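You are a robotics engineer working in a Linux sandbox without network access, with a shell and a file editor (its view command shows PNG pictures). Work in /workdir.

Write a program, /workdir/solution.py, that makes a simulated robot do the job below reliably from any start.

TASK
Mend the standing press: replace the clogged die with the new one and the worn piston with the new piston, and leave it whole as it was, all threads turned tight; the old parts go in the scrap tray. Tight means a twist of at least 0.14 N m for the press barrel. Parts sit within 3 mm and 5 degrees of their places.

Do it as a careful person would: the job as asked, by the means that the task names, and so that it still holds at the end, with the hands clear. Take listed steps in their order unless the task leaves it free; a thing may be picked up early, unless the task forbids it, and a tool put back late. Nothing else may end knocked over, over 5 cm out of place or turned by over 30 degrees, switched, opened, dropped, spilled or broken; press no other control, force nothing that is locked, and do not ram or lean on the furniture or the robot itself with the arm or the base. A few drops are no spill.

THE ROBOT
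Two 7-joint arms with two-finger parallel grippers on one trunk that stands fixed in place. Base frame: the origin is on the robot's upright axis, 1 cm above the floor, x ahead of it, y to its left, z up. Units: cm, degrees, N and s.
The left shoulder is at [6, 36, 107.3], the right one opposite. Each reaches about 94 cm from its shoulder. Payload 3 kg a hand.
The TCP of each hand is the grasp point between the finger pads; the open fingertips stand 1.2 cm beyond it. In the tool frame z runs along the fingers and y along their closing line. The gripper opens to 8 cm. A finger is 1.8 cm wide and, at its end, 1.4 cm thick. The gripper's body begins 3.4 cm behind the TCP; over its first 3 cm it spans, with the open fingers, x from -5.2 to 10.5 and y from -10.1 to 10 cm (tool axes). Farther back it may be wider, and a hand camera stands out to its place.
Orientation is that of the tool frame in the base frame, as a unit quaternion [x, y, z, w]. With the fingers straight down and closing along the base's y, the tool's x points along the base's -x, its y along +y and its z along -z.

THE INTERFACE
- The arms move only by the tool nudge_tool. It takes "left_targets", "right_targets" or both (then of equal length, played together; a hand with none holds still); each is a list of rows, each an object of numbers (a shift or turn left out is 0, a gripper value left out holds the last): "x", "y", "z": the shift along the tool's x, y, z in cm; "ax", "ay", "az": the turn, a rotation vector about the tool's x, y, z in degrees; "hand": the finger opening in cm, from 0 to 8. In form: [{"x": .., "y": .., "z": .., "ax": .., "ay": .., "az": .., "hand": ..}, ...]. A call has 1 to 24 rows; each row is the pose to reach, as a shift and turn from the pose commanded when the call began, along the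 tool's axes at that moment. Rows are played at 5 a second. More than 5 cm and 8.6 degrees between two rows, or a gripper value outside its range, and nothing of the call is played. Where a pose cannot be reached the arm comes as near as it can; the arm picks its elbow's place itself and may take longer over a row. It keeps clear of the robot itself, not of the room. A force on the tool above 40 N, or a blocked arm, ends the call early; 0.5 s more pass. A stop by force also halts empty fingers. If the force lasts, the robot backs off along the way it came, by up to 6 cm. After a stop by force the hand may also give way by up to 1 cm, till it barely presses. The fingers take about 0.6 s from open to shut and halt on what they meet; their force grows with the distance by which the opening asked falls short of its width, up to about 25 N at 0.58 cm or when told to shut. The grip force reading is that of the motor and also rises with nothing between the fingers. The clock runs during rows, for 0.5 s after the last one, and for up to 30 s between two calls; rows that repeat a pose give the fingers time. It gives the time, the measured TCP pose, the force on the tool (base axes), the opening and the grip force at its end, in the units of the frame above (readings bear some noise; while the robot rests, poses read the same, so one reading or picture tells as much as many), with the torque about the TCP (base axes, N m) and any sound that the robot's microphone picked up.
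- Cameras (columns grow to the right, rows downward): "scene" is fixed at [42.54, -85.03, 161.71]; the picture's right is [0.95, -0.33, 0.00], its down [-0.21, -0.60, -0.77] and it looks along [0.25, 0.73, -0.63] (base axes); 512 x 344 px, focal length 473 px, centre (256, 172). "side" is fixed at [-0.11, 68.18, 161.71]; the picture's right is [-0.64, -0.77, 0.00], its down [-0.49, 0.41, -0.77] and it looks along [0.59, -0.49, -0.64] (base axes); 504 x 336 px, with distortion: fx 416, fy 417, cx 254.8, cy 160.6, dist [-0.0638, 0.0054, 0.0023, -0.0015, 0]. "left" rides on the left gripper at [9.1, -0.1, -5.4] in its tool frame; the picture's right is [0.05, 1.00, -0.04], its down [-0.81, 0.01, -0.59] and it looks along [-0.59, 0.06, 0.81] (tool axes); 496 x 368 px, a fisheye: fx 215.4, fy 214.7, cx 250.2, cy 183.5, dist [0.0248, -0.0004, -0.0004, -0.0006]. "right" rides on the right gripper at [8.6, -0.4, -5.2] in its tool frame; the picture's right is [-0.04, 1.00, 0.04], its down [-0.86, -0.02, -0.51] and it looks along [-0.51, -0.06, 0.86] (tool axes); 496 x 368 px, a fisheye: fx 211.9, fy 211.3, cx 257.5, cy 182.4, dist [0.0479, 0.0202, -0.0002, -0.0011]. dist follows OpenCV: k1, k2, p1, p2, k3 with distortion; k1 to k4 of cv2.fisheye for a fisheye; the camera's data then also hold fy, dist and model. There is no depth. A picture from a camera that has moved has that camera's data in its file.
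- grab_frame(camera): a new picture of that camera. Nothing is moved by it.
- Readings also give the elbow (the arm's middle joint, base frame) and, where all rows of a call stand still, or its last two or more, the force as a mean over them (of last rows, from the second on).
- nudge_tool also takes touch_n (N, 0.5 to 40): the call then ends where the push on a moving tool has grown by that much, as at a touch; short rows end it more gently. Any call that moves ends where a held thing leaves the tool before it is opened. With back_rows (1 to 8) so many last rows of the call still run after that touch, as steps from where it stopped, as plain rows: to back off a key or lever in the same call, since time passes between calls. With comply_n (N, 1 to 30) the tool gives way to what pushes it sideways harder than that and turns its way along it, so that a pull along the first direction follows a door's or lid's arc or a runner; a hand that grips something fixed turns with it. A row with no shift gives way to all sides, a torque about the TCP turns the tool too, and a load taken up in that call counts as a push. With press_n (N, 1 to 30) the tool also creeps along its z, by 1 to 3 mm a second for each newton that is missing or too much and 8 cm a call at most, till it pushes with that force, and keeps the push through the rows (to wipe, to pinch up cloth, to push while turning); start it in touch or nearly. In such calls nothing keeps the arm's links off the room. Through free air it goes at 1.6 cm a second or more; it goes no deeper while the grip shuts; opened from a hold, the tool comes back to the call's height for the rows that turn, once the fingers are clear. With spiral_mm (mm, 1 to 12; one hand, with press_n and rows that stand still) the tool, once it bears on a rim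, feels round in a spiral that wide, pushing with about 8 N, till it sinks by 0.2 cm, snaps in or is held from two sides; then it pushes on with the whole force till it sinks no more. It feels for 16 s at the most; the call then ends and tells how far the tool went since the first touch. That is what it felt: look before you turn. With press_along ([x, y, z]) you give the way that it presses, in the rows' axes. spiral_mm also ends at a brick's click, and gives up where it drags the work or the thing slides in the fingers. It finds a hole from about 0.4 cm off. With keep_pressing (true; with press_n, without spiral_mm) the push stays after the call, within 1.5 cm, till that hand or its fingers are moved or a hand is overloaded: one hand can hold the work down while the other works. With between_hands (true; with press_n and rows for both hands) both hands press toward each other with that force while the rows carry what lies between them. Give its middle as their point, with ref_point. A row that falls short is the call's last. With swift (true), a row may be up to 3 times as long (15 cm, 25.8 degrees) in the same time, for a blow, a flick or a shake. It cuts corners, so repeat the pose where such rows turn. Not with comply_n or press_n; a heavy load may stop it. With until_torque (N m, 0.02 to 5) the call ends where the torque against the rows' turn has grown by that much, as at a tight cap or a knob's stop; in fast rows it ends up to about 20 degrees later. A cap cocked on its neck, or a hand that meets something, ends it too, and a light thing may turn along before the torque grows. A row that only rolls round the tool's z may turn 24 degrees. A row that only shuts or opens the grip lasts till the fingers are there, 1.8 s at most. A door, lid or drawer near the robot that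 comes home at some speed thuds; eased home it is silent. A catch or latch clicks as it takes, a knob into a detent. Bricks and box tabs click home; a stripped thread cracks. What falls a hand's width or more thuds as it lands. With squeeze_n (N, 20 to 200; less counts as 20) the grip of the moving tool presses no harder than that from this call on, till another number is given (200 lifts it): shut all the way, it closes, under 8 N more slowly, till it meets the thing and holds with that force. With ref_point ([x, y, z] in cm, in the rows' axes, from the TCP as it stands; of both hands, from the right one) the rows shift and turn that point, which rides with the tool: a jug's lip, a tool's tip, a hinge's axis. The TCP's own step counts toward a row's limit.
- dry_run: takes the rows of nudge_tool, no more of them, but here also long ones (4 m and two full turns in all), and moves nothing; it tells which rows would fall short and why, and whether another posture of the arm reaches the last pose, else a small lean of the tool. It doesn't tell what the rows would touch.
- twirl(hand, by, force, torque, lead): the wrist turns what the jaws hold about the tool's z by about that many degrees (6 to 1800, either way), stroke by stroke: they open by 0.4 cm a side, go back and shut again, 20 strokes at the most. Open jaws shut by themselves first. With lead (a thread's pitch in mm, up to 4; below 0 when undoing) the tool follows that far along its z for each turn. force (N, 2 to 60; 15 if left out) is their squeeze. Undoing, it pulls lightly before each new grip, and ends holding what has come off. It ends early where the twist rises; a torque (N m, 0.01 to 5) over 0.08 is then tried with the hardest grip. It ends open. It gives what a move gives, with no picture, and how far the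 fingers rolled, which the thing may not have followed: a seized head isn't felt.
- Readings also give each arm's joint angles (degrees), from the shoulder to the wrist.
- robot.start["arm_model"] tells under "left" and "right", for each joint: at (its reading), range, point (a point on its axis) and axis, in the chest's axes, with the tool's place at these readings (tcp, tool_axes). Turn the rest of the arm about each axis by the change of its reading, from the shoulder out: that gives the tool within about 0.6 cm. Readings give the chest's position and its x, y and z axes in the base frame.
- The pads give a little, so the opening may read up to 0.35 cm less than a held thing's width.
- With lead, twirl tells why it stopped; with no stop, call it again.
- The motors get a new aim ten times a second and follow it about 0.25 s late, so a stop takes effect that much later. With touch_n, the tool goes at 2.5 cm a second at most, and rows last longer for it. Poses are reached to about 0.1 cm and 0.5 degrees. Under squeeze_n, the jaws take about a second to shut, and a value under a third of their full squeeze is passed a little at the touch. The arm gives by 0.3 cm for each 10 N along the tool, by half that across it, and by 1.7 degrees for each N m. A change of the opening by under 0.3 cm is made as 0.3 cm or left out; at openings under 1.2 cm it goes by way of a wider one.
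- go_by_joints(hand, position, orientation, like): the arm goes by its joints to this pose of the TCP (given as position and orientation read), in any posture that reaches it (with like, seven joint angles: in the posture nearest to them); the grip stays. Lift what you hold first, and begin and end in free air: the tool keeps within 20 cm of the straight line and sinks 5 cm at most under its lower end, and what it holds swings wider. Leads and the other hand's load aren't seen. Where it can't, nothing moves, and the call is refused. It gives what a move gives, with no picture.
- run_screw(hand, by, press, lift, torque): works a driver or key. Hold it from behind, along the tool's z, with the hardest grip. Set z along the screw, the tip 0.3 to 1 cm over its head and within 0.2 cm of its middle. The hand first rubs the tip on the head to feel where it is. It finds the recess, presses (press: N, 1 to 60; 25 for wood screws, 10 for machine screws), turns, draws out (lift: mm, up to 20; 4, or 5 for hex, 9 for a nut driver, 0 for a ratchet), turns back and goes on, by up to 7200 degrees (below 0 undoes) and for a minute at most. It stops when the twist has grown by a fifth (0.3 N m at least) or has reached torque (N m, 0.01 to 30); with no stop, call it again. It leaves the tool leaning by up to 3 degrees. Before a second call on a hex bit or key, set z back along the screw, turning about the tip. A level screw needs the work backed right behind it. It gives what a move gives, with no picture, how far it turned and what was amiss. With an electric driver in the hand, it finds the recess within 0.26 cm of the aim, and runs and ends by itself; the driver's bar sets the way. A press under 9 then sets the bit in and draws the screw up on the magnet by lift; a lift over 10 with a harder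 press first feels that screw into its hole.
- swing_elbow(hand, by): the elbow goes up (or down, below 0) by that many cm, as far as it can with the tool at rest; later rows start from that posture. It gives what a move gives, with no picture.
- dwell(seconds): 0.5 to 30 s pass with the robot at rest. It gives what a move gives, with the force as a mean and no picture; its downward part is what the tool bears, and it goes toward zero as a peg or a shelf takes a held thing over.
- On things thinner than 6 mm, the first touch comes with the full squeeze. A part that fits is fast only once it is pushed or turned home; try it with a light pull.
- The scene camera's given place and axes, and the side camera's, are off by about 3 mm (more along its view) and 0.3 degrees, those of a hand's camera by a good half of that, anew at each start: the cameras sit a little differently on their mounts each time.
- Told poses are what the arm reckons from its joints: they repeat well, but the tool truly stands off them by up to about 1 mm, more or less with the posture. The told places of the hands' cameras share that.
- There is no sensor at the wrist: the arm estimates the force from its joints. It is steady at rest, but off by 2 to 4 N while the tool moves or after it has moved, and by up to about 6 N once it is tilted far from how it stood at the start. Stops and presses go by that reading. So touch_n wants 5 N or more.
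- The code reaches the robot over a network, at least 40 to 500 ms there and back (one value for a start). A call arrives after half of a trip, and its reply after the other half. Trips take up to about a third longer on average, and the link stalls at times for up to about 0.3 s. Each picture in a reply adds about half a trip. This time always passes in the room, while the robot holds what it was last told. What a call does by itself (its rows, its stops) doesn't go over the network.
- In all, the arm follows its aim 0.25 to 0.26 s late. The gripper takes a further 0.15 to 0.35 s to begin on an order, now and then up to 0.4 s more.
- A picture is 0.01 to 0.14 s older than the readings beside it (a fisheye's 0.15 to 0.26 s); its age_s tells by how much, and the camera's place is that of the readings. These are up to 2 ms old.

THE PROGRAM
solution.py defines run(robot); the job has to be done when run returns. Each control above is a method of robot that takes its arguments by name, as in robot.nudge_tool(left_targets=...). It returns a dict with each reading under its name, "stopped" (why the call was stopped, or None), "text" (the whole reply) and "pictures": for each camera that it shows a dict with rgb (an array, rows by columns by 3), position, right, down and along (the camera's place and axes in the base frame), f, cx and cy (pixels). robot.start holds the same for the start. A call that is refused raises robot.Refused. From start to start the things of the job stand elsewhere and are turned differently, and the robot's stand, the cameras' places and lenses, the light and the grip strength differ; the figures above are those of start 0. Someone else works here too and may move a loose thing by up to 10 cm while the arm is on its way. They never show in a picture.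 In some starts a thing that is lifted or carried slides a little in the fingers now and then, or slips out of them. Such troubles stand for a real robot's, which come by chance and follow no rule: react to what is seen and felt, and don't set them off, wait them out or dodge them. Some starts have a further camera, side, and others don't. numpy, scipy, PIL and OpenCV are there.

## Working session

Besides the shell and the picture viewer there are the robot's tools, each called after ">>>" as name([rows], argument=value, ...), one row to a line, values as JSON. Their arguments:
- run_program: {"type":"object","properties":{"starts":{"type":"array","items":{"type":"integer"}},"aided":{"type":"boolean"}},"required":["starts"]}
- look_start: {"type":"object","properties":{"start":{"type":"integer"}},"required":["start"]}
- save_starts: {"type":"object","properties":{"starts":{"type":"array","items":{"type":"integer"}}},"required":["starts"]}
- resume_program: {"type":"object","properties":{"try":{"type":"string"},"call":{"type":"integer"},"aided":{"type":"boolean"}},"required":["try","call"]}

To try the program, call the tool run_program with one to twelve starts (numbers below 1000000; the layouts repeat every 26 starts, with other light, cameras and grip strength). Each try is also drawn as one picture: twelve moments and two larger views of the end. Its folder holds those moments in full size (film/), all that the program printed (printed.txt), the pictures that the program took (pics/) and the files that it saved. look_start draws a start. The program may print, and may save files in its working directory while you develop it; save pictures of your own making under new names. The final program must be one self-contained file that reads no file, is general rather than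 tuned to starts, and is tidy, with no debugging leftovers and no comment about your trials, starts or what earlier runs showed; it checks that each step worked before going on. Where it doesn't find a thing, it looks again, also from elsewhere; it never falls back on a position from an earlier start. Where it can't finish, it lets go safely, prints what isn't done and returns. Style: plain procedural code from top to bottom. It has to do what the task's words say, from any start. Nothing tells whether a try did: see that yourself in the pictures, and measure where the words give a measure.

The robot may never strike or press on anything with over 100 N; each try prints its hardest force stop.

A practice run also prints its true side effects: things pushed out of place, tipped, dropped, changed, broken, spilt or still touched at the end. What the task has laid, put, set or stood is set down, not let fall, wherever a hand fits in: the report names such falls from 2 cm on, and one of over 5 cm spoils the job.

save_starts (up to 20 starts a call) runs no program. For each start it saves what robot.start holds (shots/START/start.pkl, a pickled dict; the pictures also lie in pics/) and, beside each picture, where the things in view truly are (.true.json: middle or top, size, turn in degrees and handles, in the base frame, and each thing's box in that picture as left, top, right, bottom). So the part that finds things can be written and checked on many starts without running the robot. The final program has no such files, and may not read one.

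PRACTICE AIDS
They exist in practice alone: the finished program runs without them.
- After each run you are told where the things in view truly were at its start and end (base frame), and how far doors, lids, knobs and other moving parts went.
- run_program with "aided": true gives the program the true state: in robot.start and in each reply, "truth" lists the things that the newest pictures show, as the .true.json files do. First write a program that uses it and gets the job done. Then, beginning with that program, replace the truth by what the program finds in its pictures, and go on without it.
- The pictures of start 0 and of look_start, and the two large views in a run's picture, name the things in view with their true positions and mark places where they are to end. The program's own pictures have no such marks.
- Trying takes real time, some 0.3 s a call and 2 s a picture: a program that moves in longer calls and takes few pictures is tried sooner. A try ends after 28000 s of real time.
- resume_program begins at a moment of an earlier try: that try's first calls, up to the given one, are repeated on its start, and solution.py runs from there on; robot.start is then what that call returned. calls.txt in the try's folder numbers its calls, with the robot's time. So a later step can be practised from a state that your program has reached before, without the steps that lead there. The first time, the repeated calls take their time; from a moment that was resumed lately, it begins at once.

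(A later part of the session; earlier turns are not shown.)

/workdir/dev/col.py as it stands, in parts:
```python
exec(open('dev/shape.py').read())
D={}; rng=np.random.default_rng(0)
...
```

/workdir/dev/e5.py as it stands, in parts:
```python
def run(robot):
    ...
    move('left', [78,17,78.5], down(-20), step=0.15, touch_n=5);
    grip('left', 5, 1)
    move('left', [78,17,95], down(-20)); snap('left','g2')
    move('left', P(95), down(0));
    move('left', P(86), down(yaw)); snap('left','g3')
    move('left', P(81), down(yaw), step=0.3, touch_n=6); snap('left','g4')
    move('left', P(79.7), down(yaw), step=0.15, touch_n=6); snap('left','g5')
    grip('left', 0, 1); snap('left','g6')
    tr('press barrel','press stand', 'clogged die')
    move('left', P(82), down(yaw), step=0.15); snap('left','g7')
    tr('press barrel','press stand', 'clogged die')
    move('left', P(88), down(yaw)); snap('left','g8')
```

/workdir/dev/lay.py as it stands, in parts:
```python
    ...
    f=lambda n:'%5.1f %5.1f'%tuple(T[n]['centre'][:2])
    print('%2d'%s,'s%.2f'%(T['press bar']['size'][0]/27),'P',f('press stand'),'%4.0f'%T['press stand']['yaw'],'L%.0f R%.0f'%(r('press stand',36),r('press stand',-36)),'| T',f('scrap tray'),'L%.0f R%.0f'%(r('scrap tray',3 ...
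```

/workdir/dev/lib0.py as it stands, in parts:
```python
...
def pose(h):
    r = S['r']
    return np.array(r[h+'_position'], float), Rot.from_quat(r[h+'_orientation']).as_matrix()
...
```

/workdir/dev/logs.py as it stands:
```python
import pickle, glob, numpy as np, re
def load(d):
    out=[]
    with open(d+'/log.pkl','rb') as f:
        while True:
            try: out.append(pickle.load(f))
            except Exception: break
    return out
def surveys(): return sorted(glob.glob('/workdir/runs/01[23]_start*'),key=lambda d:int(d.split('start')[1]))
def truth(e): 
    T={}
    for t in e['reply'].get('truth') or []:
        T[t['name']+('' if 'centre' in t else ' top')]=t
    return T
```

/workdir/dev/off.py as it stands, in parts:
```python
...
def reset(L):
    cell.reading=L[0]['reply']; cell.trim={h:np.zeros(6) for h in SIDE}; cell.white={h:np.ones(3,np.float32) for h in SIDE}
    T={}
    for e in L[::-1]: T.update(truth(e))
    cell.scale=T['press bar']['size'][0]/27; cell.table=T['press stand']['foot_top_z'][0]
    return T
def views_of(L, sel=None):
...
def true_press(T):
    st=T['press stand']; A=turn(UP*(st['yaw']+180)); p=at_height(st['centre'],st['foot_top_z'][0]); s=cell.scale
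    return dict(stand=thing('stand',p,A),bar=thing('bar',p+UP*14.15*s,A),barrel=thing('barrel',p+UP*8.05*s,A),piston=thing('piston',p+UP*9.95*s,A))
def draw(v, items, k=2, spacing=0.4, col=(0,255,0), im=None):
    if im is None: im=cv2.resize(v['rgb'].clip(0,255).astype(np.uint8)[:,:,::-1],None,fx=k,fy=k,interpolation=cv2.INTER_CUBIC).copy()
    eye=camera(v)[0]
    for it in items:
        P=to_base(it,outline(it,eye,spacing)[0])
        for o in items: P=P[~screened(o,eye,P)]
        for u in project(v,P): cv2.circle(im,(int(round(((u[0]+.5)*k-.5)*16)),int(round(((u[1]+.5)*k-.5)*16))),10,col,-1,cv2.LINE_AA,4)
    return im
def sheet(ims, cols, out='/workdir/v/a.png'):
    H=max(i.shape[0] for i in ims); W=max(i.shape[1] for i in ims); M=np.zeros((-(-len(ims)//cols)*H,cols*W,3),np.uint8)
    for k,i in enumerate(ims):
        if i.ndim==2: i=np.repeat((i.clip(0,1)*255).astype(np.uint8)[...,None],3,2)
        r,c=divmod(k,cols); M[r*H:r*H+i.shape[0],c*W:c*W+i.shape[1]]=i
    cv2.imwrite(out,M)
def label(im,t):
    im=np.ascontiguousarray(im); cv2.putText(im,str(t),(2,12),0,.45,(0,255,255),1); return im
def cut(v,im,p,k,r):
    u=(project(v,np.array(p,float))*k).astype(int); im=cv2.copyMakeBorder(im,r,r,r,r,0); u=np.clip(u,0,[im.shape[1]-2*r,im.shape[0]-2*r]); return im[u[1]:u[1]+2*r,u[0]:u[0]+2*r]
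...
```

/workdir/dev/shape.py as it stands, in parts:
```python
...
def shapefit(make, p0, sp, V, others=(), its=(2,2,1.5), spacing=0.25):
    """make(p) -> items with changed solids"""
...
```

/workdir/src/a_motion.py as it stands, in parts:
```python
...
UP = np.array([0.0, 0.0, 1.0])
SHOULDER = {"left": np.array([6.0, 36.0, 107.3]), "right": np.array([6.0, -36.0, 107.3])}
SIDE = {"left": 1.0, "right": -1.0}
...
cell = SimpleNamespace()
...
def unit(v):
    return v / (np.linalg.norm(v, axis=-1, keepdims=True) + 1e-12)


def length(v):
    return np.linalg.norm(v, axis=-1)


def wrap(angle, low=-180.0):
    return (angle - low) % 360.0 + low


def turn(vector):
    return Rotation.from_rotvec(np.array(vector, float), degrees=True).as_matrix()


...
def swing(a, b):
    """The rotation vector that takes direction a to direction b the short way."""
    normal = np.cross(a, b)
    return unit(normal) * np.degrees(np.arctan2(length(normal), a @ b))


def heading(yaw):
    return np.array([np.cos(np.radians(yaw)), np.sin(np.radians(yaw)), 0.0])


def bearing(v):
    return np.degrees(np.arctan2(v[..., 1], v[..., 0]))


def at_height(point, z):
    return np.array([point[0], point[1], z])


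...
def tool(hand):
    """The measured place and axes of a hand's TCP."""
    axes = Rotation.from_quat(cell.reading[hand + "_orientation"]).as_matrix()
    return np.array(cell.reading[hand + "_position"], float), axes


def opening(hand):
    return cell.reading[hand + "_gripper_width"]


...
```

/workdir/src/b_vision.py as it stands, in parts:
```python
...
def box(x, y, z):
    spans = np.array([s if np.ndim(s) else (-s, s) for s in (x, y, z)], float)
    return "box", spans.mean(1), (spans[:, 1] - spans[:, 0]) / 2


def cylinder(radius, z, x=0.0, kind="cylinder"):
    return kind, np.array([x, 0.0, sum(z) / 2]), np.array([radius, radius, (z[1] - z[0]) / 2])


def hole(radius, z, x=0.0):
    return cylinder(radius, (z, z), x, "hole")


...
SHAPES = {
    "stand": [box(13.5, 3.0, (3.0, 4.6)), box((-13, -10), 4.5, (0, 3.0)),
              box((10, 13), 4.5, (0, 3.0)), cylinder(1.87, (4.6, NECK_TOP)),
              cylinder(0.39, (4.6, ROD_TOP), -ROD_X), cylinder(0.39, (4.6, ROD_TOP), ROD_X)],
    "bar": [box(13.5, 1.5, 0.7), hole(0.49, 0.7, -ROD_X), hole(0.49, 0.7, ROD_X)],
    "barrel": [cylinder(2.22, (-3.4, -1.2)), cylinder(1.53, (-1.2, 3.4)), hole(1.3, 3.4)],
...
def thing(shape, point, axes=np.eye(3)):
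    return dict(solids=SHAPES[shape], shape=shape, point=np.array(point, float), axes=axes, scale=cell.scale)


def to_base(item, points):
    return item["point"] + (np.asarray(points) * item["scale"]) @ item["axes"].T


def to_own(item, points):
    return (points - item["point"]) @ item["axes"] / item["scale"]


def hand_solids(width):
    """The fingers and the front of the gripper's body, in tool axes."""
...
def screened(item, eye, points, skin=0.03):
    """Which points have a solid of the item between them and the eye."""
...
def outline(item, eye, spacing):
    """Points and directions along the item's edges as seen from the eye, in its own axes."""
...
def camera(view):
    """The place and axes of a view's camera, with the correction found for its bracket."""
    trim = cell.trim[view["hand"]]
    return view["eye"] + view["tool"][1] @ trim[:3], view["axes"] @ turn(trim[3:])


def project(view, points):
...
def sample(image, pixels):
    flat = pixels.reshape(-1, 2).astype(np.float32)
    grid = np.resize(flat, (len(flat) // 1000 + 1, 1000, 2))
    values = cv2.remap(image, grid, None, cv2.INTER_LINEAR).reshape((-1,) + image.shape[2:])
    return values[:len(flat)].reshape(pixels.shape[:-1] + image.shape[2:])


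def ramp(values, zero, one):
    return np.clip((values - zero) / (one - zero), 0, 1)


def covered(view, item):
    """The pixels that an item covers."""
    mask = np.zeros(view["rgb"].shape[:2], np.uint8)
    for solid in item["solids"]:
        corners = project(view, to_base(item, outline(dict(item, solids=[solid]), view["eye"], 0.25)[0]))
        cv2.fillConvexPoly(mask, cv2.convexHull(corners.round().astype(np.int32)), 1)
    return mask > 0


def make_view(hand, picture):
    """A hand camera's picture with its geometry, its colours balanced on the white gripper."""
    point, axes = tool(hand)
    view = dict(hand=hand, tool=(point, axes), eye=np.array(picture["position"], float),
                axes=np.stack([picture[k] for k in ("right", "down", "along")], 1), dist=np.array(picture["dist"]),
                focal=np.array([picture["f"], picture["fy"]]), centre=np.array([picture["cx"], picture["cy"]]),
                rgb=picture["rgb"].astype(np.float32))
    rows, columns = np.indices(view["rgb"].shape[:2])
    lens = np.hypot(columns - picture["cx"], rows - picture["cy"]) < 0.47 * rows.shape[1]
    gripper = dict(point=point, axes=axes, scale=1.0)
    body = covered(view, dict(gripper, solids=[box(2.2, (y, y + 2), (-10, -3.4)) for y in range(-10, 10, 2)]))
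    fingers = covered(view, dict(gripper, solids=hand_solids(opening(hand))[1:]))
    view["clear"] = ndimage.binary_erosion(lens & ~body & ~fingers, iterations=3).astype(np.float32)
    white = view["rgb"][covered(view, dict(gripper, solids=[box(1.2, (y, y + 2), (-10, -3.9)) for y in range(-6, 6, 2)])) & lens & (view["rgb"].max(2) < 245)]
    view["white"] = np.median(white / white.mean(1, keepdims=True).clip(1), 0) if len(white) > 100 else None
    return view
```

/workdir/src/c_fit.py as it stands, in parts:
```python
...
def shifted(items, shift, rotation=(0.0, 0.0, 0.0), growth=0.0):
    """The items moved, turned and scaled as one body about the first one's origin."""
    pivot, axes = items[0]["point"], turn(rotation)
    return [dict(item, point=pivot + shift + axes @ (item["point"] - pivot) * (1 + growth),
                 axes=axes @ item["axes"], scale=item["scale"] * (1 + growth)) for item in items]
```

View /workdir/v/a.png

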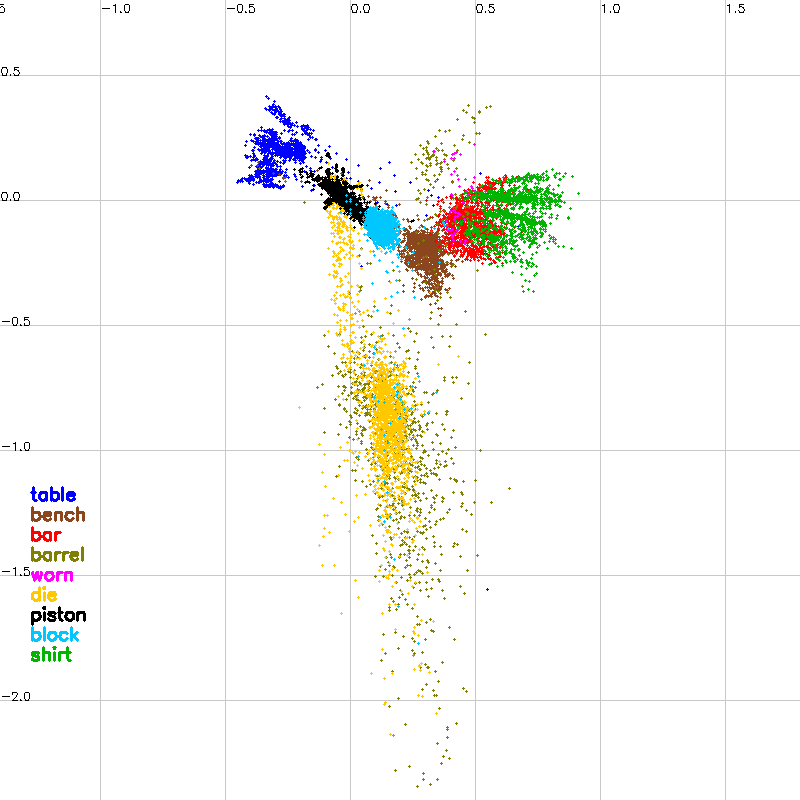

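```bash
cd /workdir && python - <<'E'
s=open('src/b_vision.py').read()
i=s.index("def covered(view, item):")
s=s[:i]+'''def covered(view, item):
    """The pixels that an item covers."""
    mask = np.zeros(view["rgb"].shape[:2], np.uint8)
    for kind, middle, half in item["solids"]:
        # The lens bends long boxes, so they are drawn piece by piece.
        way = np.eye(3)[half.argmax()]
        count = int(np.ceil(half.max() / 2)) if kind == "box" else 1
        piece = half * (1 - way + way / count)
        for k in range(1 - count, count, 2):
            solid = kind, middle + k * way * piece, piece
            pixels = project(view, to_base(item, outline(dict(item, solids=[solid]), view["eye"], 0.4)[0]))
            cv2.fillConvexPoly(mask, cv2.convexHull(pixels.round().astype(np.int32)), 1)
    return mask > 0


def make_view(hand, picture):
    """A hand camera's picture with its geometry, its colours balanced on the white gripper."""
    point, axes = tool(hand)
    view = dict(hand=hand, tool=(point, axes), eye=np.array(picture["position"], float),
                axes=np.stack([picture[k] for k in ("right", "down", "along")], 1), dist=np.array(picture["dist"]),
                focal=np.array([picture["f"], picture["fy"]]), centre=np.array([picture["cx"], picture["cy"]]),
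                rgb=picture["rgb"].astype(np.float32))
    rows, columns = np.indices(view["rgb"].shape[:2])
    lens = np.hypot(columns - picture["cx"], rows - picture["cy"]) < 0.48 * rows.shape[1]
    gripper = dict(point=point, axes=axes, scale=1.0, solids=hand_solids(opening(hand)))
    view["clear"] = ndimage.binary_erosion(lens & ~covered(view, gripper), iterations=3).astype(np.float32)
    body = lens & covered(view, dict(gripper, solids=[box(1.2, 6.0, (-7.0, -3.9))]))
    white = np.median(view["rgb"][body], 0) + 1 if body.any() else np.ones(3)
    logs = np.log(cv2.GaussianBlur(view["rgb"], (0, 0), 0.8) * white.mean() / white + 4).astype(np.float32)
    view.update(red=logs[..., 0] - logs[..., 1], blue=logs[..., 2] - logs[..., 1], light=logs.mean(2))
    return view


def look(hand):
    """A fresh view, taken once the lagging camera has caught up with the arm."""
    cell.reading = cell.robot.dwell(seconds=0.5)
    return make_view(hand, cell.robot.grab_frame(camera=hand)["pictures"][hand])


def colour_map(view, colour):
    """How well each pixel has one of the colours of the job's things (0 to 1)."""
    red, blue, light = view["red"], view["blue"], view["light"]
    warm, purple = red - blue, red + blue
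    table = ramp(warm, -0.17, -0.3) * ramp(blue, -0.2, -0.08)
    if colour == "table":
        return table
    if colour == "wood":
        return ramp(red, 0.12, 0.22) * ramp(blue, -0.65, -0.45)
    if colour == "red":
        return ramp(red, 0.2, 0.3) * ramp(purple, 0.08, 0.22)
    if colour == "tan":
        return ramp(warm, 0.02, 0.12) * ramp(red, 0.3, 0.2) * ramp(blue, -0.45, -0.3)
    if colour == "pink":
        return ramp(purple, 0.08, 0.2) * ramp(blue, -0.06, 0.03) * ramp(red, 0.0, 0.1)
    light = light - np.average(light, weights=table * view["clear"] + 1e-6)
    if colour == "brass":
        glare = ramp(view["rgb"][..., 1], 215, 240) * ramp(purple, -0.05, -0.15)
        return np.maximum(ramp(purple, -0.15, -0.35), glare) * ramp(red, -0.3, -0.15)
    if colour == "white":
        return ramp(np.abs(warm + 0.04), 0.24, 0.14) * ramp(np.abs(purple), 0.22, 0.12) * ramp(light, -0.8, -0.4)
    return ramp(ndimage.minimum_filter(light, 3), -0.3, -0.65) * ramp(warm, -0.2, -0.05) * ramp(red, 0.3, 0.18)
'''
open('src/b_vision.py','w').write(s)
E
cat > src/d_find.py <<'E'


# ---------------------------------------------------------------- finding things

PARTS = {"bar": ("bar", "red"), "barrel": ("barrel", "brass"), "block": ("block", "tan"),
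         "worn piston": ("piston", "pink"), "new piston": ("piston", "white"),
         "clogged die": ("die", "dark"), "new die": ("die", "brass")}
SEAT_HEIGHT = {"die": 5.75, "barrel": 8.05, "piston": 9.95, "bar": 14.15}
MAP_CORNER, MAP_STEP, MAP_SIZE = np.array([30.0, -70.0]), 0.5, (180, 310)


def map_points(z):
    """The middles of the cells of the map of the work place, at one height."""
    return np.dstack([np.dstack(np.indices(MAP_SIZE)) * MAP_STEP + MAP_CORNER, np.full(MAP_SIZE, z)])


def map_value(grid, points):
    cells = np.clip(np.round((points[..., :2] - MAP_CORNER) / MAP_STEP), 0, np.subtract(MAP_SIZE, 1)).astype(int)
    return grid[cells[..., 0], cells[..., 1]]


def seen_at(views, images, points, others=(), doubt=0.3):
    """The mean of per-view images at points in the room, over the views that show each point."""
    total, count = np.zeros(points.shape[:-1]), np.full(points.shape[:-1], doubt)
    for view, image in zip(views, images):
        pixels = project(view, points)
        shown = sample(view["clear"], pixels) > 0.5
        for item in others:
            shown[shown] = ~screened(item, camera(view)[0], points[shown], -0.15)
        total += shown * sample(image, pixels)
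        count += shown
    return total / count


def seat(name, stand=None):
    """A part as it sits in the whole press."""
    stand, shape = stand or cell.things["stand"], PARTS[name][0]
    return dict(stand, solids=SHAPES[shape], shape=shape, point=to_base(stand, UP * SEAT_HEIGHT[shape]))


def whole_press(stand):
    return [stand, seat("bar", stand), seat("barrel", stand), seat("worn piston", stand)]


def strongest(scores, count, apart):
    """The indices of the highest peaks of an array."""
    peaks = np.argwhere((scores == ndimage.maximum_filter(scores, apart)) & (scores > 0))
    return [tuple(peak) for peak in peaks[np.argsort(-scores[tuple(peaks.T)])[:count]]]


def find_press(views):
    """The whole press, from its bar and bench as two wooden strips one above the other."""
    woods = [colour_map(view, "wood") for view in views]
    tables, yaws = np.arange(66.0, 83.0, 2.0), np.arange(0, 180, 6)
    layers = [seen_at(views, woods, map_points(z)) for z in np.arange(tables[0] + 4, tables[-1] + 15, 2.0)]
    offsets = (np.dstack([*np.indices((71, 71)), np.full((71, 71), 35)]) - 35) * MAP_STEP
    scores = np.zeros((len(tables), len(yaws)) + MAP_SIZE, np.float32)
    for k, yaw in enumerate(yaws):
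        along, across = np.abs(offsets @ heading(yaw)), np.abs(offsets @ heading(yaw + 90))
        kernels = []
        for half in (3.0, 1.5):
            inside = (along < 13) & (across < half)
            around = (along < 16.5) & (across < half + 3) & ~inside
            kernels.append(inside / inside.sum() - 0.8 * around / around.sum())
        for j in range(len(tables)):
            scores[j, k] = np.minimum(cv2.filter2D(layers[j], -1, kernels[0]), cv2.filter2D(layers[j + 5], -1, kernels[1]))
    fits = []
    for j, k, row, column in strongest(scores, 5, (1, 5, 9, 9)):
        guess = whole_press(thing("stand", map_points(tables[j])[row, column], turn(UP * yaws[k])))
        fits.append(fit(lambda n: shifted(guess, n[:3], UP * n[3], n[4]), [2, 2, 2, 5, 0.04], views,
                        reaches=(9, 7, 5, 4, 3, 2), spacing=0.8))
    items, share = max(fits, key=lambda found: found[1], default=(None, 0))
    return items[0] if share > 0.4 else None


def lowest(item):
    """The height of the item's lowest point."""
    return to_base(item, outline(item, item["point"] + [50, 0, 0], 0.4)[0])[:, 2].min()


def attitudes(shape):
    """The ways in which a loose thing of this shape may lie."""
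    tips, step = {"die": ((0, 35, 90), 60), "block": ((0,), 15)}.get(shape, ((0, 90, 180), 20))
    if shape == "bar":
        return [turn(UP * yaw) @ turn([tip, 0, 0]) for tip in (0, 90) for yaw in range(0, 180, 6)]
    return [turn(UP * yaw) @ turn([0, tip, 0])
            for tip in tips for yaw in range(0, 360 if tip % 180 or shape == "block" else 1, step)]


def overlap(item, places, views, colours, others=()):
    """How well the item's silhouette, put at each of the places, covers its colour and no more."""
    shared, joint = np.zeros(len(places)), np.full(len(places), 0.1)
    for view, colour in zip(views, colours):
        inside = covered(view, item)
        if inside.sum() < 20:
            continue
        band = int(2 + 0.2 * np.sqrt(inside.sum()))
        around = cv2.dilate(inside.astype(np.uint8), np.ones((2 * band + 1,) * 2)) > inside
        left, top, width, height = cv2.boundingRect((inside | around).astype(np.uint8))
        window = np.s_[top:top + height, left:left + width]
        corners = project(view, places) - project(view, item["point"]) + [left, top]
        low = np.floor(np.clip(corners.min(0), -200, 500))
        size = tuple((np.clip(corners.max(0) - low, 0, 500) + [width + 2, height + 2]).astype(int).tolist())
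        known, mine = (cv2.warpAffine(image, np.c_[np.eye(2), -low], size) for image in colour)
        hit, due, spill = (sample(cv2.matchTemplate(image, mask[window].astype(np.float32), cv2.TM_CCORR), corners - low)
                           for image, mask in ((mine, inside), (known, inside), (mine, around)))
        shared += hit / inside.sum()
        joint += (due + spill) / inside.sum()
    return shared / joint


def colour_evidence(name, views, point):
    """For each view, the pixels that can tell of a part near the point, and those with its colour."""
    evidence = []
    for view in views:
        known = view["clear"].copy()
        eye = camera(view)[0]
        across = turn(swing(UP, unit(point - eye)))[:, :2].T
        disc = point + np.mgrid[-6:6.1:0.25, -6:6.1:0.25].reshape(2, -1).T @ across
        blocked = np.zeros(len(disc), bool)
        for item in other_things(name):
            blocked |= screened(item, eye, disc + 2.0 * unit(eye - disc))
        for pixel in project(view, disc[blocked]).round().astype(int).tolist():
            cv2.circle(known, pixel, int(1 + 45 / length(point - eye)), 0, -1)
        evidence.append((known, known * colour_map(view, PARTS[name][1]).astype(np.float32)))
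    return evidence


def other_things(*names):
    return [item for name, item in cell.things.items() if name not in names]


def judge(name, item, views, spread, reaches=(5, 3, 2)):
    """Refine a guess at a part's pose. Gives the part and how well it matches (0 to 1)."""
    (item,), share = fit(lambda n: shifted([item], n[:3], n[3:]), spread, views, other_things(name), reaches)
    cover = overlap(item, item["point"][None], views, colour_evidence(name, views, item["point"]))[0]
    return item, np.sqrt(max(0.0, share * cover))


def locate(name, views, near, radius):
    """Search views from several places for a loose part, however it lies. Gives it and its match."""
    shape, colour = PARTS[name]
    heights = cell.table + (np.array([0.6]) if shape == "block" else np.arange(0.7, 9.0, 1.0))
    cells = np.stack([map_points(z) for z in heights])
    inside = length((cells - near)[..., :2]) < radius
    for other in other_things(name, "stand", "tray", "block", "bar"):
        inside &= (distance(other, cells) > 0.8) | (shape == "block")
    scores = np.zeros(inside.shape)
    scores[inside] = seen_at(views, [colour_map(view, colour) for view in views], cells[inside], other_things(name), 0.6)
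    blur = 4.0 if shape == "block" else 1.5
    scores = ndimage.gaussian_filter(scores, (0.5, blur, blur)) - 0.8 * ndimage.gaussian_filter(scores, (0, 4 * blur, 4 * blur))
    guesses = []
    for peak in strongest(scores - 0.1, 4, (7, 9, 9)):
        evidence = colour_evidence(name, views, cells[peak])
        span = {"bar": 12.0, "block": 5.0}.get(shape, 2.5)
        steps = np.mgrid[-span:span + 0.1:0.33, -span:span + 0.1:0.33, -3:3.1:0.33].reshape(3, -1).T
        for axes in attitudes(shape):
            item = thing(shape, cells[peak], axes)
            gaps = lowest(item) + steps[:, 2] - cell.table
            places = cells[peak] + steps[(gaps > -0.2) & (gaps < (0.2 if shape == "block" else 9))]
            covers = overlap(item, places, views, evidence)
            guesses.append((covers.max(), dict(item, point=places[covers.argmax()])))
    guesses.sort(key=lambda guess: -guess[0])
    spread = {"block": [1, 1, 0.3, 0.01, 0.01, 10], "bar": [1, 1, 1, 5, 10, 10]}.get(shape, [1, 1, 1, 10, 10, 10])
    found = [judge(name, item, views, spread) for cover, item in guesses[:6] if cover > 0.7 * guesses[0][0]]
    return max(found, key=lambda pair: pair[1], default=(None, 0.0))


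def distance(item, points):
    """The signed distance of points from the item's solids."""
    own, gaps = to_own(item, points), []
    for kind, middle, half in item["solids"]:
        if kind != "hole":
            over = np.abs(own - middle) - half
            if kind == "cylinder":
                over = np.stack([length((own - middle)[..., :2]) - half[0], over[..., 2]], -1)
            gaps.append(length(np.maximum(over, 0)) + np.minimum(over.max(-1), 0))
    return np.min(gaps, 0) * item["scale"]


def find_tray(views):
    """The scrap tray, from its four dark walls round a floor of the table's colour, or None."""
    rim = 2.9
    cells = map_points(cell.table + 0.75 * rim)
    tables = [colour_map(view, "table") for view in views]
    walls = [table * ramp(cv2.morphologyEx(view["light"], cv2.MORPH_BLACKHAT, np.ones((35, 35))), 0.05, 0.45)
             for view, table in zip(views, tables)]
    press = [cell.things[name] for name in ("stand", "bar")]
    dark = ndimage.maximum_filter(seen_at(views, walls, cells, press), 2)
    floor = ramp(ndimage.uniform_filter(seen_at(views, tables, cells, press, 0.01), 20), 0.5, 0.75)
    halves, best = np.arange(10, 19), (0.13, None)
    for yaw in range(0, 90, 3):
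        sides = []
        for way in (heading(yaw)[:2], heading(yaw + 90)[:2]):
            offsets = np.dstack(np.indices((25, 25))) - 12
            across, along = np.abs(offsets @ way), np.abs(offsets @ [way[1], -way[0]])
            core, flank = ramp(across, 1.2, 0.2) * (along < 9), ramp(np.abs(across - 4), 1.5, 0.5) * (along < 9)
            lines = cv2.filter2D(dark, -1, core / core.sum() - 0.7 * flank / flank.sum())
            sides.append(np.array([np.minimum(*(cv2.warpAffine(lines, np.c_[np.eye(2), k * way[::-1]], MAP_SIZE[::-1])
                                                for k in (-half, half))) for half in halves]))
        first, second = (side.max(0) for side in sides)
        scores = floor * (np.minimum(first, second) + (first + second) / 2) / 2
        peak = np.unravel_index(scores.argmax(), MAP_SIZE)
        if scores[peak] > best[0]:
            x, y = (halves[side[:, peak[0], peak[1]].argmax()] * MAP_STEP for side in sides)
            solids = [box(x, y, (0, 0.5))] + [box((k * x - 0.5, k * x + 0.5), y, (0, rim)) for k in (-1, 1)] \
                + [box(x, (k * y - 0.5, k * y + 0.5), (0, rim)) for k in (-1, 1)]
            best = scores[peak], dict(solids=solids, shape="tray", point=at_height(cells[peak], cell.table),
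                                      axes=turn(UP * yaw), scale=1.0, score=scores[peak])
    return best[1]


def map_clutter(views):
    """Chart the bare table, and how high the things that the job doesn't name may stand on it."""
    tables, plain = [], []
    for view in views:
        tables.append(ndimage.minimum_filter(colour_map(view, "table"), 3))
        detail = np.abs(cv2.GaussianBlur(view["light"], (0, 0), 0.7) - cv2.GaussianBlur(view["light"], (0, 0), 2.5))
        plain.append(tables[-1] * ramp(ndimage.maximum_filter(detail, 3), 0.07, 0.035))
    cells = map_points(cell.table)
    known = np.zeros(MAP_SIZE, bool)
    for item in cell.things.values():
        for z in (0.5, 2.0, 4.0, 6.5):
            known |= distance(item, cells + z * UP) < 1.2
    cell.bare = (seen_at(views, plain, cells, other_things()) > 0.55) | known
    hidden = ~cell.bare & np.maximum.accumulate(ndimage.binary_opening(cell.bare, iterations=3), 0)
    cell.clutter = 2.2 * hidden
    for z in range(2, 30):
        hidden[hidden] = seen_at(views, tables, cells[hidden] + z * UP) < 0.05
        cell.clutter[hidden] = z + 1
E
cat > dev/t_press.py <<'E'
exec(open('dev/off.py').read())
import time
from lay import truth as tr0
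def one(tag,V,T):
    cell.scale=1.0; t=time.time(); st=find_press(V); P=T['press stand']
    if st is None: print(tag,'NONE'); return
    e=st['point']-at_height(P['centre'],P['foot_top_z'][0]); dy=wrap(bearing(st['axes'][:,0])-P['yaw']-180); ds=st['scale']*27/T['press bar']['size'][0]
    sh=fit(lambda n:shifted(whole_press(st),n),[.1]*3,V,reaches=(2,))[1]
    print(tag,'%.1f %.0f %.2f %.2f %.1fs'%(length(e),dy,ds,sh,time.time()-t),end=' | ')
for d in surveys():
    L=load(d); T=reset(L); one(d[-2:],views_of(L,[0,1]),T)
for s in range(26):
    r=pickle.load(open(f'shots/{s}/start.pkl','rb')); cell.reading=r
    one(s,[make_view(h,r['pictures'][h]) for h in SIDE],tr0(s))
E
python dev/t_press.py
```

```text
26 0.4 -0 1.00 0.86 2.7s | 27 0.2 0 1.00 0.89 2.6s | 28 0.3 1 1.01 0.85 2.4s | 29 0.2 0 1.00 0.81 2.7s | 30 0.4 0 1.00 0.74 2.7s | 31 0.2 0 1.00 0.72 2.6s | 32 0.3 -0 1.00 0.75 2.4s | 33 0.1 0 1.00 0.82 2.5s | 34 1.3 -1 1.02 0.72 2.6s | 35 0.2 0 1.00 0.72 2.9s | 36 0.5 0 1.00 0.87 2.8s | 37 0.5 0 1.01 0.86 2.9s | 38 1.3 -0 0.96 0.59 2.7s | 39 0.1 0 0.99 0.84 2.6s | 41 0.3 -1 0.99 0.85 2.9s | 42 0.5 -0 1.00 0.84 2.9s | 43 0.9 -0 0.98 0.68 2.8s | 44 0.2 0 1.00 0.82 2.8s | 45 0.3 0 0.99 0.76 2.7s | 46 0.6 0 1.00 0.63 2.9s | 47 0.2 -0 1.00 0.90 2.6s | 48 0.5 -0 1.01 0.65 2.8s | 49 NONE
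51 0.5 1 1.00 0.77 2.7s | 0 0.2 -1 1.00 0.83 2.8s | 1 0.1 0 1.00 0.91 2.7s | 2 0.3 0 1.00 0.87 2.9s | 3 0.4 -0 1.01 0.82 2.9s | 4 0.3 -0 1.00 0.81 3.0s | 5 0.1 1 1.00 0.81 3.0s | 6 0.1 1 1.00 0.74 2.9s | 7 0.4 0 1.00 0.81 2.8s | 8 0.1 -1 1.01 0.66 2.7s | 9 0.1 -0 1.00 0.85 2.5s | 10 0.3 0 1.00 0.79 2.6s | 11 0.2 0 1.00 0.83 2.8s | 12 6.8 -0 0.86 0.65 2.9s | 13 0.4 -0 0.99 0.81 2.8s | 14 0.3 -0 1.00 0.80 2.7s | 15 0.3 -1 1.00 0.75 2.9s | 16 0.3 0 1.00 0.83 2.6s | 17 0.4 -0 1.00 0.85 2.7s | 18 0.4 0 1.00 0.89 2.6s | 19 0.3 0 0.99 0.78 2.6s | 20 0.1 1 1.00 0.88 2.6s | 21 0.3 -0 1.00 0.88 2.6s | 22 0.2 -1 1.00 0.76 2.9s | 23 0.1 0 1.00 0.86 2.8s | 24 1.0 -0 0.98 0.60 2.6s | 25 0.3 0 1.00 0.78 2.9s | 
```

```bash
cd /workdir && cat > dev/t_parts.py <<'E'
exec(open('dev/off.py').read())
import time
def setup(d):
    L=load(d); T=reset(L); V=views_of(L); P=list(true_press(T).values())
    Q,sh=fit(lambda n:shifted(P,[n[0],n[1],0],UP*n[2]),[1,1,3],V[5:12],trim_spread=[.2,.2,.3,.2,.2,.2],spacing=.6)
    fit(lambda n:Q,[],V[2:5],trim_spread=[.2]*6,spacing=.6)
    cell.things=dict(zip(('stand','bar','barrel','worn piston'),Q))
    return L,T,V
if __name__=='__main__':
  ims=[];maps=[]
  for d in surveys():
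    if len(sys.argv)>1 and d[-2:] not in sys.argv[1:]: continue
    L,T,V=setup(d); print(d[-2:],end=' '); t=time.time()
    tr=find_tray(V[2:4]+V[5:7]); tt=T['scrap tray top']
    if tr: print('tray %.1f %.0f %.2f'%(length((tr['point']-tt['top'])[:2]),wrap((bearing(tr['axes'][:,0])-tt['yaw'])*4)/4,tr['score']),np.sort(tr['solids'][0][2][:2]*2)-np.sort(tt['size']),end=' '); cell.things['tray']=tr
    for name in ('new piston','new die','block'):
        it,sc=locate(name,V[9:12]+V[7:9],cell.things['stand']['point'],45)
        tt=T[name if name!='block' else 'spares block']
        if it is None: print('|',name,'NONE',end=' '); continue
        cell.things[name]=it
        print('|',it['point']-tt['centre'],'t%.0f/%d %.2f'%(np.degrees(np.arccos(it['axes'][2,2].clip(-1,1))),tt['tilt'],sc),end=' ')
    map_clutter(V[2:4]+V[5:12]); print('%.0fs'%(time.time()-t))
    ims.append(label(draw(V[10],[cell.things[k] for k in ('new piston','new die','block') if k in cell.things],1,.5)[20:250,110:390],d[-2:]))
    m=cv2.applyColorMap((np.sqrt(cell.clutter/30)*255).astype(np.uint8),cv2.COLORMAP_JET); m[cell.bare]=255; c=map_points(cell.table)
    for it in cell.things.values():
        for z in (.3,1.8,4): m[distance(it,c+z*UP)<0]=(0,0,0)
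    m[np.abs(length((c-SHOULDER['left'])[...,:2])-79)<.25]=(255,0,255)
    maps.append(label(m[::-1,::-1],d[-2:]))
  sheet(ims,6); sheet(maps,5,'v/b.png')
E
python dev/t_parts.py
```

```text
26 tray 0.5 0 0.57 [-0.1  0.6] | [ 0.01  0.03 -0.03] t0/0 0.79 | [ 0.01 -0.03 -0.16] t3/0 0.82 | [ 0.06  0.08 -1.6 ] t0/0 0.69 11s
27 tray 0.3 4 0.57 [0.9 0.6] | [ 0.02  0.   -0.11] t1/0 0.78 | [-0.01 -0.05 -0.23] t2/0 0.74 | [ 0.05 -0.02 -1.58] t0/0 0.69 10s
28 tray 0.4 -1 0.61 [0.9 0. ] | [ 0.08  0.12 -0.02] t86/87 0.71 | [ 41.7  -20.73   0.68] t101/0 0.62 | [ 0.16  0.04 -1.47] t0/0 0.69 10s
29 tray 0.1 2 0.61 [ 0.6 -0.1] | [ 0.06 -0.21  0.56] t3/0 0.58 | [ 0.03  0.01 -0.08] t14/0 0.78 | [ 0.1   0.01 -1.36] t0/0 0.61 10s
30 tray 0.2 0 0.62 [0.5 1.1] | [-0.12 -0.01  0.07] t86/87 0.72 | [-0.03 -0.06 -0.08] t3/0 0.77 | [ 0.14 -0.12 -1.37] t0/0 0.66 10s
31 tray 0.4 2 0.49 [0.9 0.4] | [ 20.16 -55.56  -1.18] t86/0 0.48 | [-0.12 -0.01 -0.01] t24/0 0.62 | [-0.06 -0.03 -1.43] t0/0 0.65 10s
32 tray 0.2 -3 0.52 [ 1.3 -0.1] | [ 0.09 -0.02 -0.06] t0/0 0.72 | [ 0.01 -0.07 -0.1 ] t5/0 0.74 | [ 0.13 -0.   -1.39] t0/0 0.67 10s
33 tray 0.1 3 0.56 [ 0.1 -0.1] | [0.04 0.05 0.01] t1/0 0.81 | [-0.01 -0.05 -0.03] t1/0 0.72 | [ 0.09 -0.03 -1.44] t0/0 0.64 10s
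34 tray 0.6 -1 0.49 [2.2 1.4] | [-0.04  0.06  0.52] t1/0 0.60 | [-0.09  0.04 -0.15] t2/0 0.78 | [ 0.02  0.13 -1.39] t0/0 0.54 10s
35 tray 0.5 4 0.57 [0.3 0.8] | [ 12.4  -14.35  -4.03] t93/0 0.49 | [-0.02 -0.03 -0.23] t1/0 0.81 | [-0.09  0.05 -1.59] t0/0 0.61 10s
36 tray 0.4 1 0.66 [0.7 0.5] | [-0.02  0.02 -0.01] t88/87 0.77 | [ 0.08 -0.08 -0.  ] t4/0 0.82 | [-0.05 -0.07 -1.64] t0/0 0.70 10s
37 tray 0.6 0 0.50 [0.  0.5] | [ 0.02  0.13 -0.07] t1/0 0.76 | [-0.05  0.03 -0.12] t2/0 0.72 | [-0.11  0.19 -1.5 ] t0/0 0.69 10s
38 tray 0.4 0 0.56 [ 0.  -0.3] | [-0.02  0.   -0.14] t1/0 0.73 | [-0.07 -0.1  -0.22] t2/0 0.77 | [-0.02  0.02 -1.63] t0/0 0.67 9s
39 tray 0.5 1 0.61 [0.3 0.5] | [ 19.36 -39.24   4.  ] t86/0 0.56 | [ 0.04 -0.13  0.06] t31/0 0.49 | [ 0.13 -0.13 -1.63] t0/0 0.66 10s
41 tray 0.4 3 0.62 [0.7 0.6] | [ 0.15 -0.1   0.06] t1/0 0.72 | [ 0.04 -0.01  0.11] t19/0 0.70 | [ 0.12  0.05 -1.36] t0/0 0.66 9s
42 tray 0.5 -2 0.62 [0.  0.8] | [-0.02 -0.16 -0.11] t1/0 0.66 | [ 0.09 -0.24 -0.06] t2/0 0.80 | [ 0.05 -0.16 -1.53] t0/0 0.77 10s
43 tray 0.3 3 0.52 [ 0.6 -0.4] | [-0.09 -0.07  0.12] t89/87 0.75 | [ 0.02 -0.04 -0.09] t4/0 0.63 | [ 0.04 -0.13 -1.6 ] t0/0 0.67 10s
44 tray 0.8 1 0.54 [0.5 1.1] | [ 0.06  0.11 -0.  ] t1/0 0.70 | [ 0.06  0.09 -0.16] t2/0 0.76 | [ 0.14  0.16 -1.44] t0/0 0.65 10s
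45 tray 0.6 2 0.66 [0.5 0.9] | [-0.05 -0.04 -0.04] t1/0 0.63 | [ 0.06  0.03 -0.02] t29/0 0.58 | [-0.04  0.   -1.69] t0/0 0.55 10s
46 tray 0.4 0 0.56 [0.2 0.2] | [-0.04 -0.03  0.04] t87/87 0.82 | [ 0.    0.07 -0.13] t40/31 0.74 | [-0.1   0.13 -1.69] t0/0 0.64 10s
47 tray 0.3 -4 0.46 [0.6 0.5] | [-0.08  0.1   1.01] t1/0 0.55 | [-0.01 -0.03 -0.1 ] t4/0 0.81 | [-0.14  0.14 -1.5 ] t0/0 0.66 11s
48 tray 0.4 4 0.59 [ 0.2 -0.2] | [ 0.05 -0.07  0.03] t87/87 0.76 | [ 0.07  0.08 -0.19] t15/0 0.60 | [ 0.09  0.01 -1.55] t0/0 0.67 11s
49 tray 0.3 4 0.60 [-0.3 -0.3] | [ 0.12  0.05 -0.04] t0/0 0.72 | [0.11 0.06 0.04] t2/0 0.79 | [ 0.13  0.17 -1.62] t0/0 0.61 10s
51 tray 0.3 4 0.54 [0.  0.7] | [ 0.02 -0.03 -0.07] t0/0 0.76 | [-0.02 -0.   -0.12] t3/0 0.76 | [ 0.13  0.26 -1.61] t0/0 0.65 9s
```

```bash
cd /workdir && python - <<'E'
__name__='x'
exec(open('dev/t_parts.py').read())
ims=[]
for s,name in (('012_start31','new piston'),('012_start35','new piston'),('013_start39','new piston'),('013_start47','new piston'),('012_start28','new die')):
    L,T,V=setup('runs/'+s)
    for v in V[9:12]+V[14:15]:
        ims.append(cut(v,draw(v,[],2),T[name]['centre'],2,85)); ims.append(cut(v,cv2.resize(colour_map(v,PARTS[name][1])*(.3+.7*v['clear']),None,fx=2,fy=2),T[name]['centre'],2,85))
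sheet(ims,8)
E
```

```text
(no output)
```

View /workdir/v/a.png

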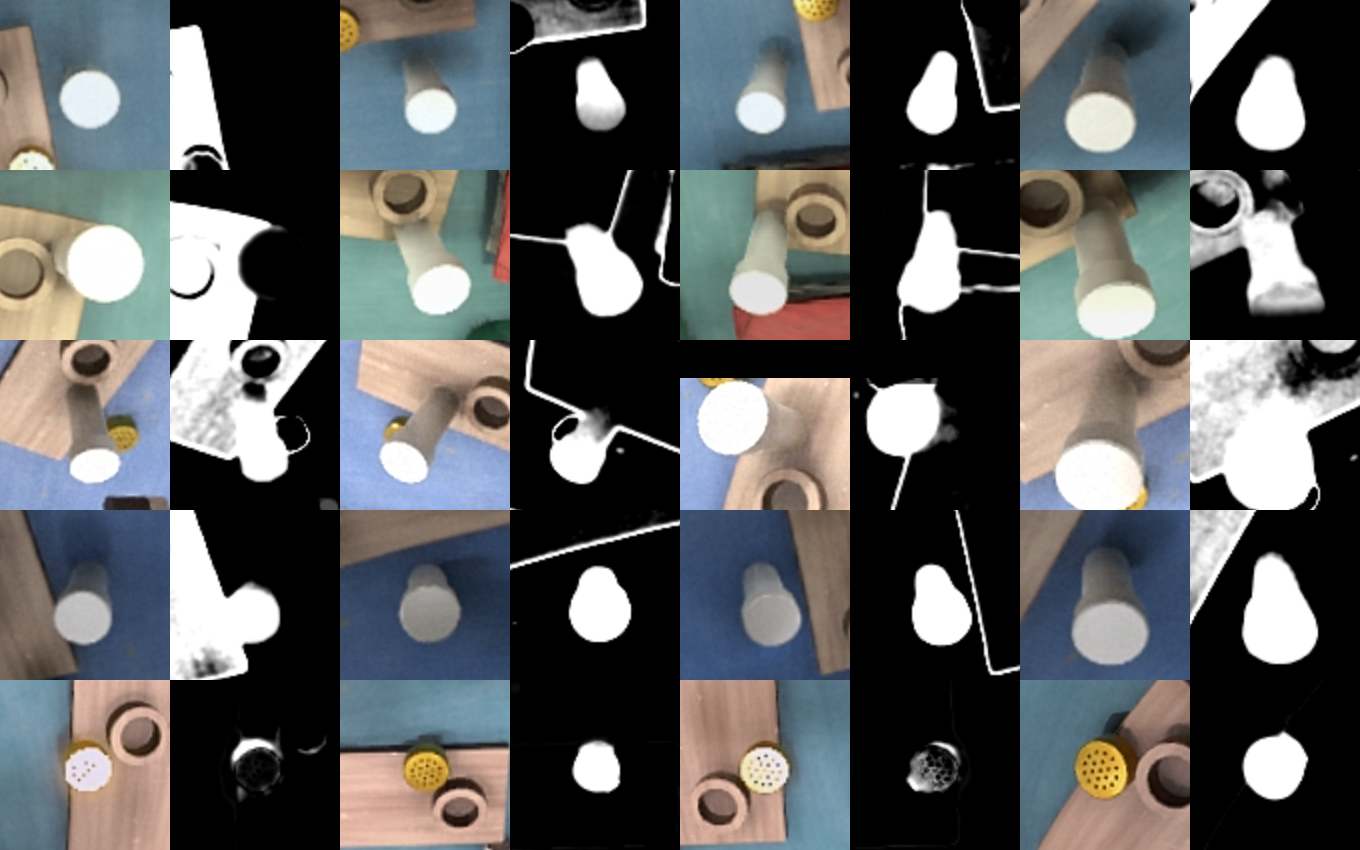

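View /workdir/v/b.png

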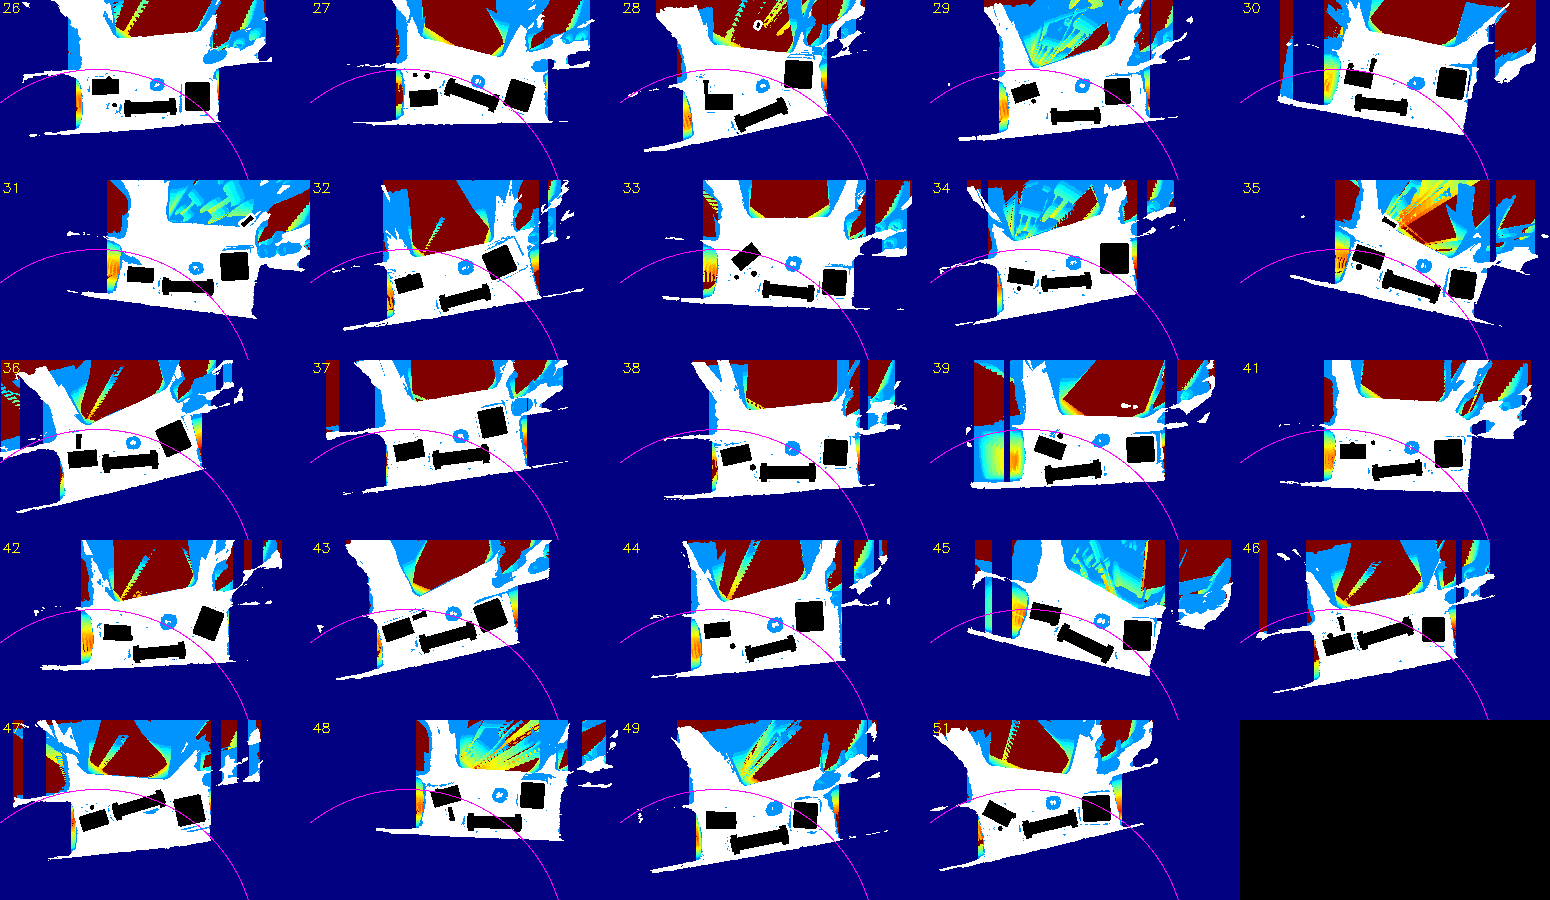

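```bash
cd /workdir && python - <<'E'
s=open('src/b_vision.py').read()
s=s.replace('''    white = np.median(view["rgb"][body], 0) + 1 if body.any() else np.ones(3)
    logs = np.log(cv2.GaussianBlur(view["rgb"], (0, 0), 0.8) * white.mean() / white + 4).astype(np.float32)
    view.update(red=logs[..., 0] - logs[..., 1], blue=logs[..., 2] - logs[..., 1], light=logs.mean(2))
''','''    logs = np.log(cv2.GaussianBlur(view["rgb"], (0, 0), 0.8) + 4)
    view.update(red=logs[..., 0] - logs[..., 1], blue=logs[..., 2] - logs[..., 1], light=logs.mean(2))
    if body.any() and len(cell.casts[hand]) < 10:
        cell.casts[hand].append([np.median(view["red"][body]), np.median(view["blue"][body])])
''').replace('"""A hand camera\'s picture with its geometry, its colours balanced on the white gripper."""','"""A hand camera\'s picture with its geometry. The white gripper in it tells the colour cast."""')
s=s.replace('''    red, blue, light = view["red"], view["blue"], view["light"]
''','''    cast = np.mean(cell.casts[view["hand"]], 0).tolist()
    red, blue, light = view["red"] - cast[0], view["blue"] - cast[1], view["light"]
    glare = ramp(light, 5.33, 5.43)
''')
s=s.replace("table = ramp(warm, -0.17, -0.3) * ramp(blue, -0.2, -0.08)","table = ramp(warm, -0.17, -0.3) * ramp(blue, -0.2, -0.08) * (1 - glare)")
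s=s.replace('''        glare = ramp(view["rgb"][..., 1], 215, 240) * ramp(purple, -0.05, -0.15)
        return np.maximum(ramp(purple, -0.15, -0.35), glare) * ramp(red, -0.3, -0.15)
''','''        brass = ramp(purple, -0.15, -0.35) * ramp(red, -0.3, -0.15)
        return np.maximum(brass, glare * ndimage.maximum_filter(brass, 25))
''')
open('src/b_vision.py','w').write(s)
s=open('dev/off.py').read()
s=s.replace("cell.white={h:np.ones(3,np.float32) for h in SIDE}","cell.casts={h:[[0,0]] for h in SIDE}")
open('dev/off.py','w').write(s)
E
python - <<'E'
__name__='x'
exec(open('dev/t_parts.py').read()); exec(open('dev/shape.py').read().split('\n',1)[1])
RB=[];RD=[]
for d in surveys():
    if d[-2:] not in ('28','36','43','46','48','30','27','33'): continue
    L,T,V=setup(d)
    b,sc=locate('block',V[9:12],np.array(T['spares block']['centre']),6)
    it,sc=locate('new piston',V[9:12]+V[14:16],np.array(T['new piston']['centre']),6)
    print(d[-2:],sc,shapefit(lambda p:[dict(it,solids=[cylinder(p[0],(p[1],p[2])),cylinder(p[3],(p[2],p[4]))])],[1.2,-3.5,2,1.5,3.5],[.3]*5,V[9:16],its=(3,3,2,2),spacing=.15),end=' ')
    print(shapefit(lambda p:[dict(b,solids=[box(p[0],p[1],(0,p[2])),cylinder(p[3],(p[2],p[4]),p[5]),hole(p[6],p[4],p[5])])],[7,4,1.2,2.1,2.8,3.5,1.4],[.3]*7,V[9:16],its=(5,4,3,2,2),spacing=.2),(b['point'][2]-cell.table).round(2))
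    if d[-2:] in('36','46','48'): RB.append(cut(V[14],draw(V[14],[it],5),it['point'],5,220))
sheet(RB,3)
E
```

```text
27 0.7978239571238197 [ 1.19 -3.32  2.1   1.49  3.51] [6.94 3.95 1.35 1.86 3.01 3.49 1.27] -0.19
28 0.8176029653384616 [ 1.17 -3.48  2.28  1.46  3.52] [6.95 3.83 1.36 1.91 2.85 3.5  1.28] -0.19
30 0.7544830139221476 [ 1.18 -3.5   2.38  1.42  3.57] [6.98 3.92 1.18 1.95 2.76 3.59 1.23] -0.19
33 0.828456762346172 [ 1.21 -3.18  2.1   1.49  3.52] [6.97 3.96 1.32 1.85 2.9  3.55 1.25] -0.18
36 0.8129639524756199 [ 1.17 -3.51  2.18  1.48  3.51] [6.97 3.96 1.4  1.85 3.04 3.54 1.27] -0.24
43 0.7821672869055143 [ 1.18 -3.51  2.15  1.5   3.51] [6.98 3.97 1.31 1.87 2.97 3.58 1.25] -0.25
46 0.8465650239479334 [ 1.18 -3.51  2.16  1.49  3.51] [6.98 3.97 1.3  1.86 2.93 3.57 1.26] -0.2
48 0.8079533715862082 [ 1.2  -3.5   2.07  1.5   3.48] [6.99 3.98 1.23 1.89 2.77 3.57 1.27] -0.22
```

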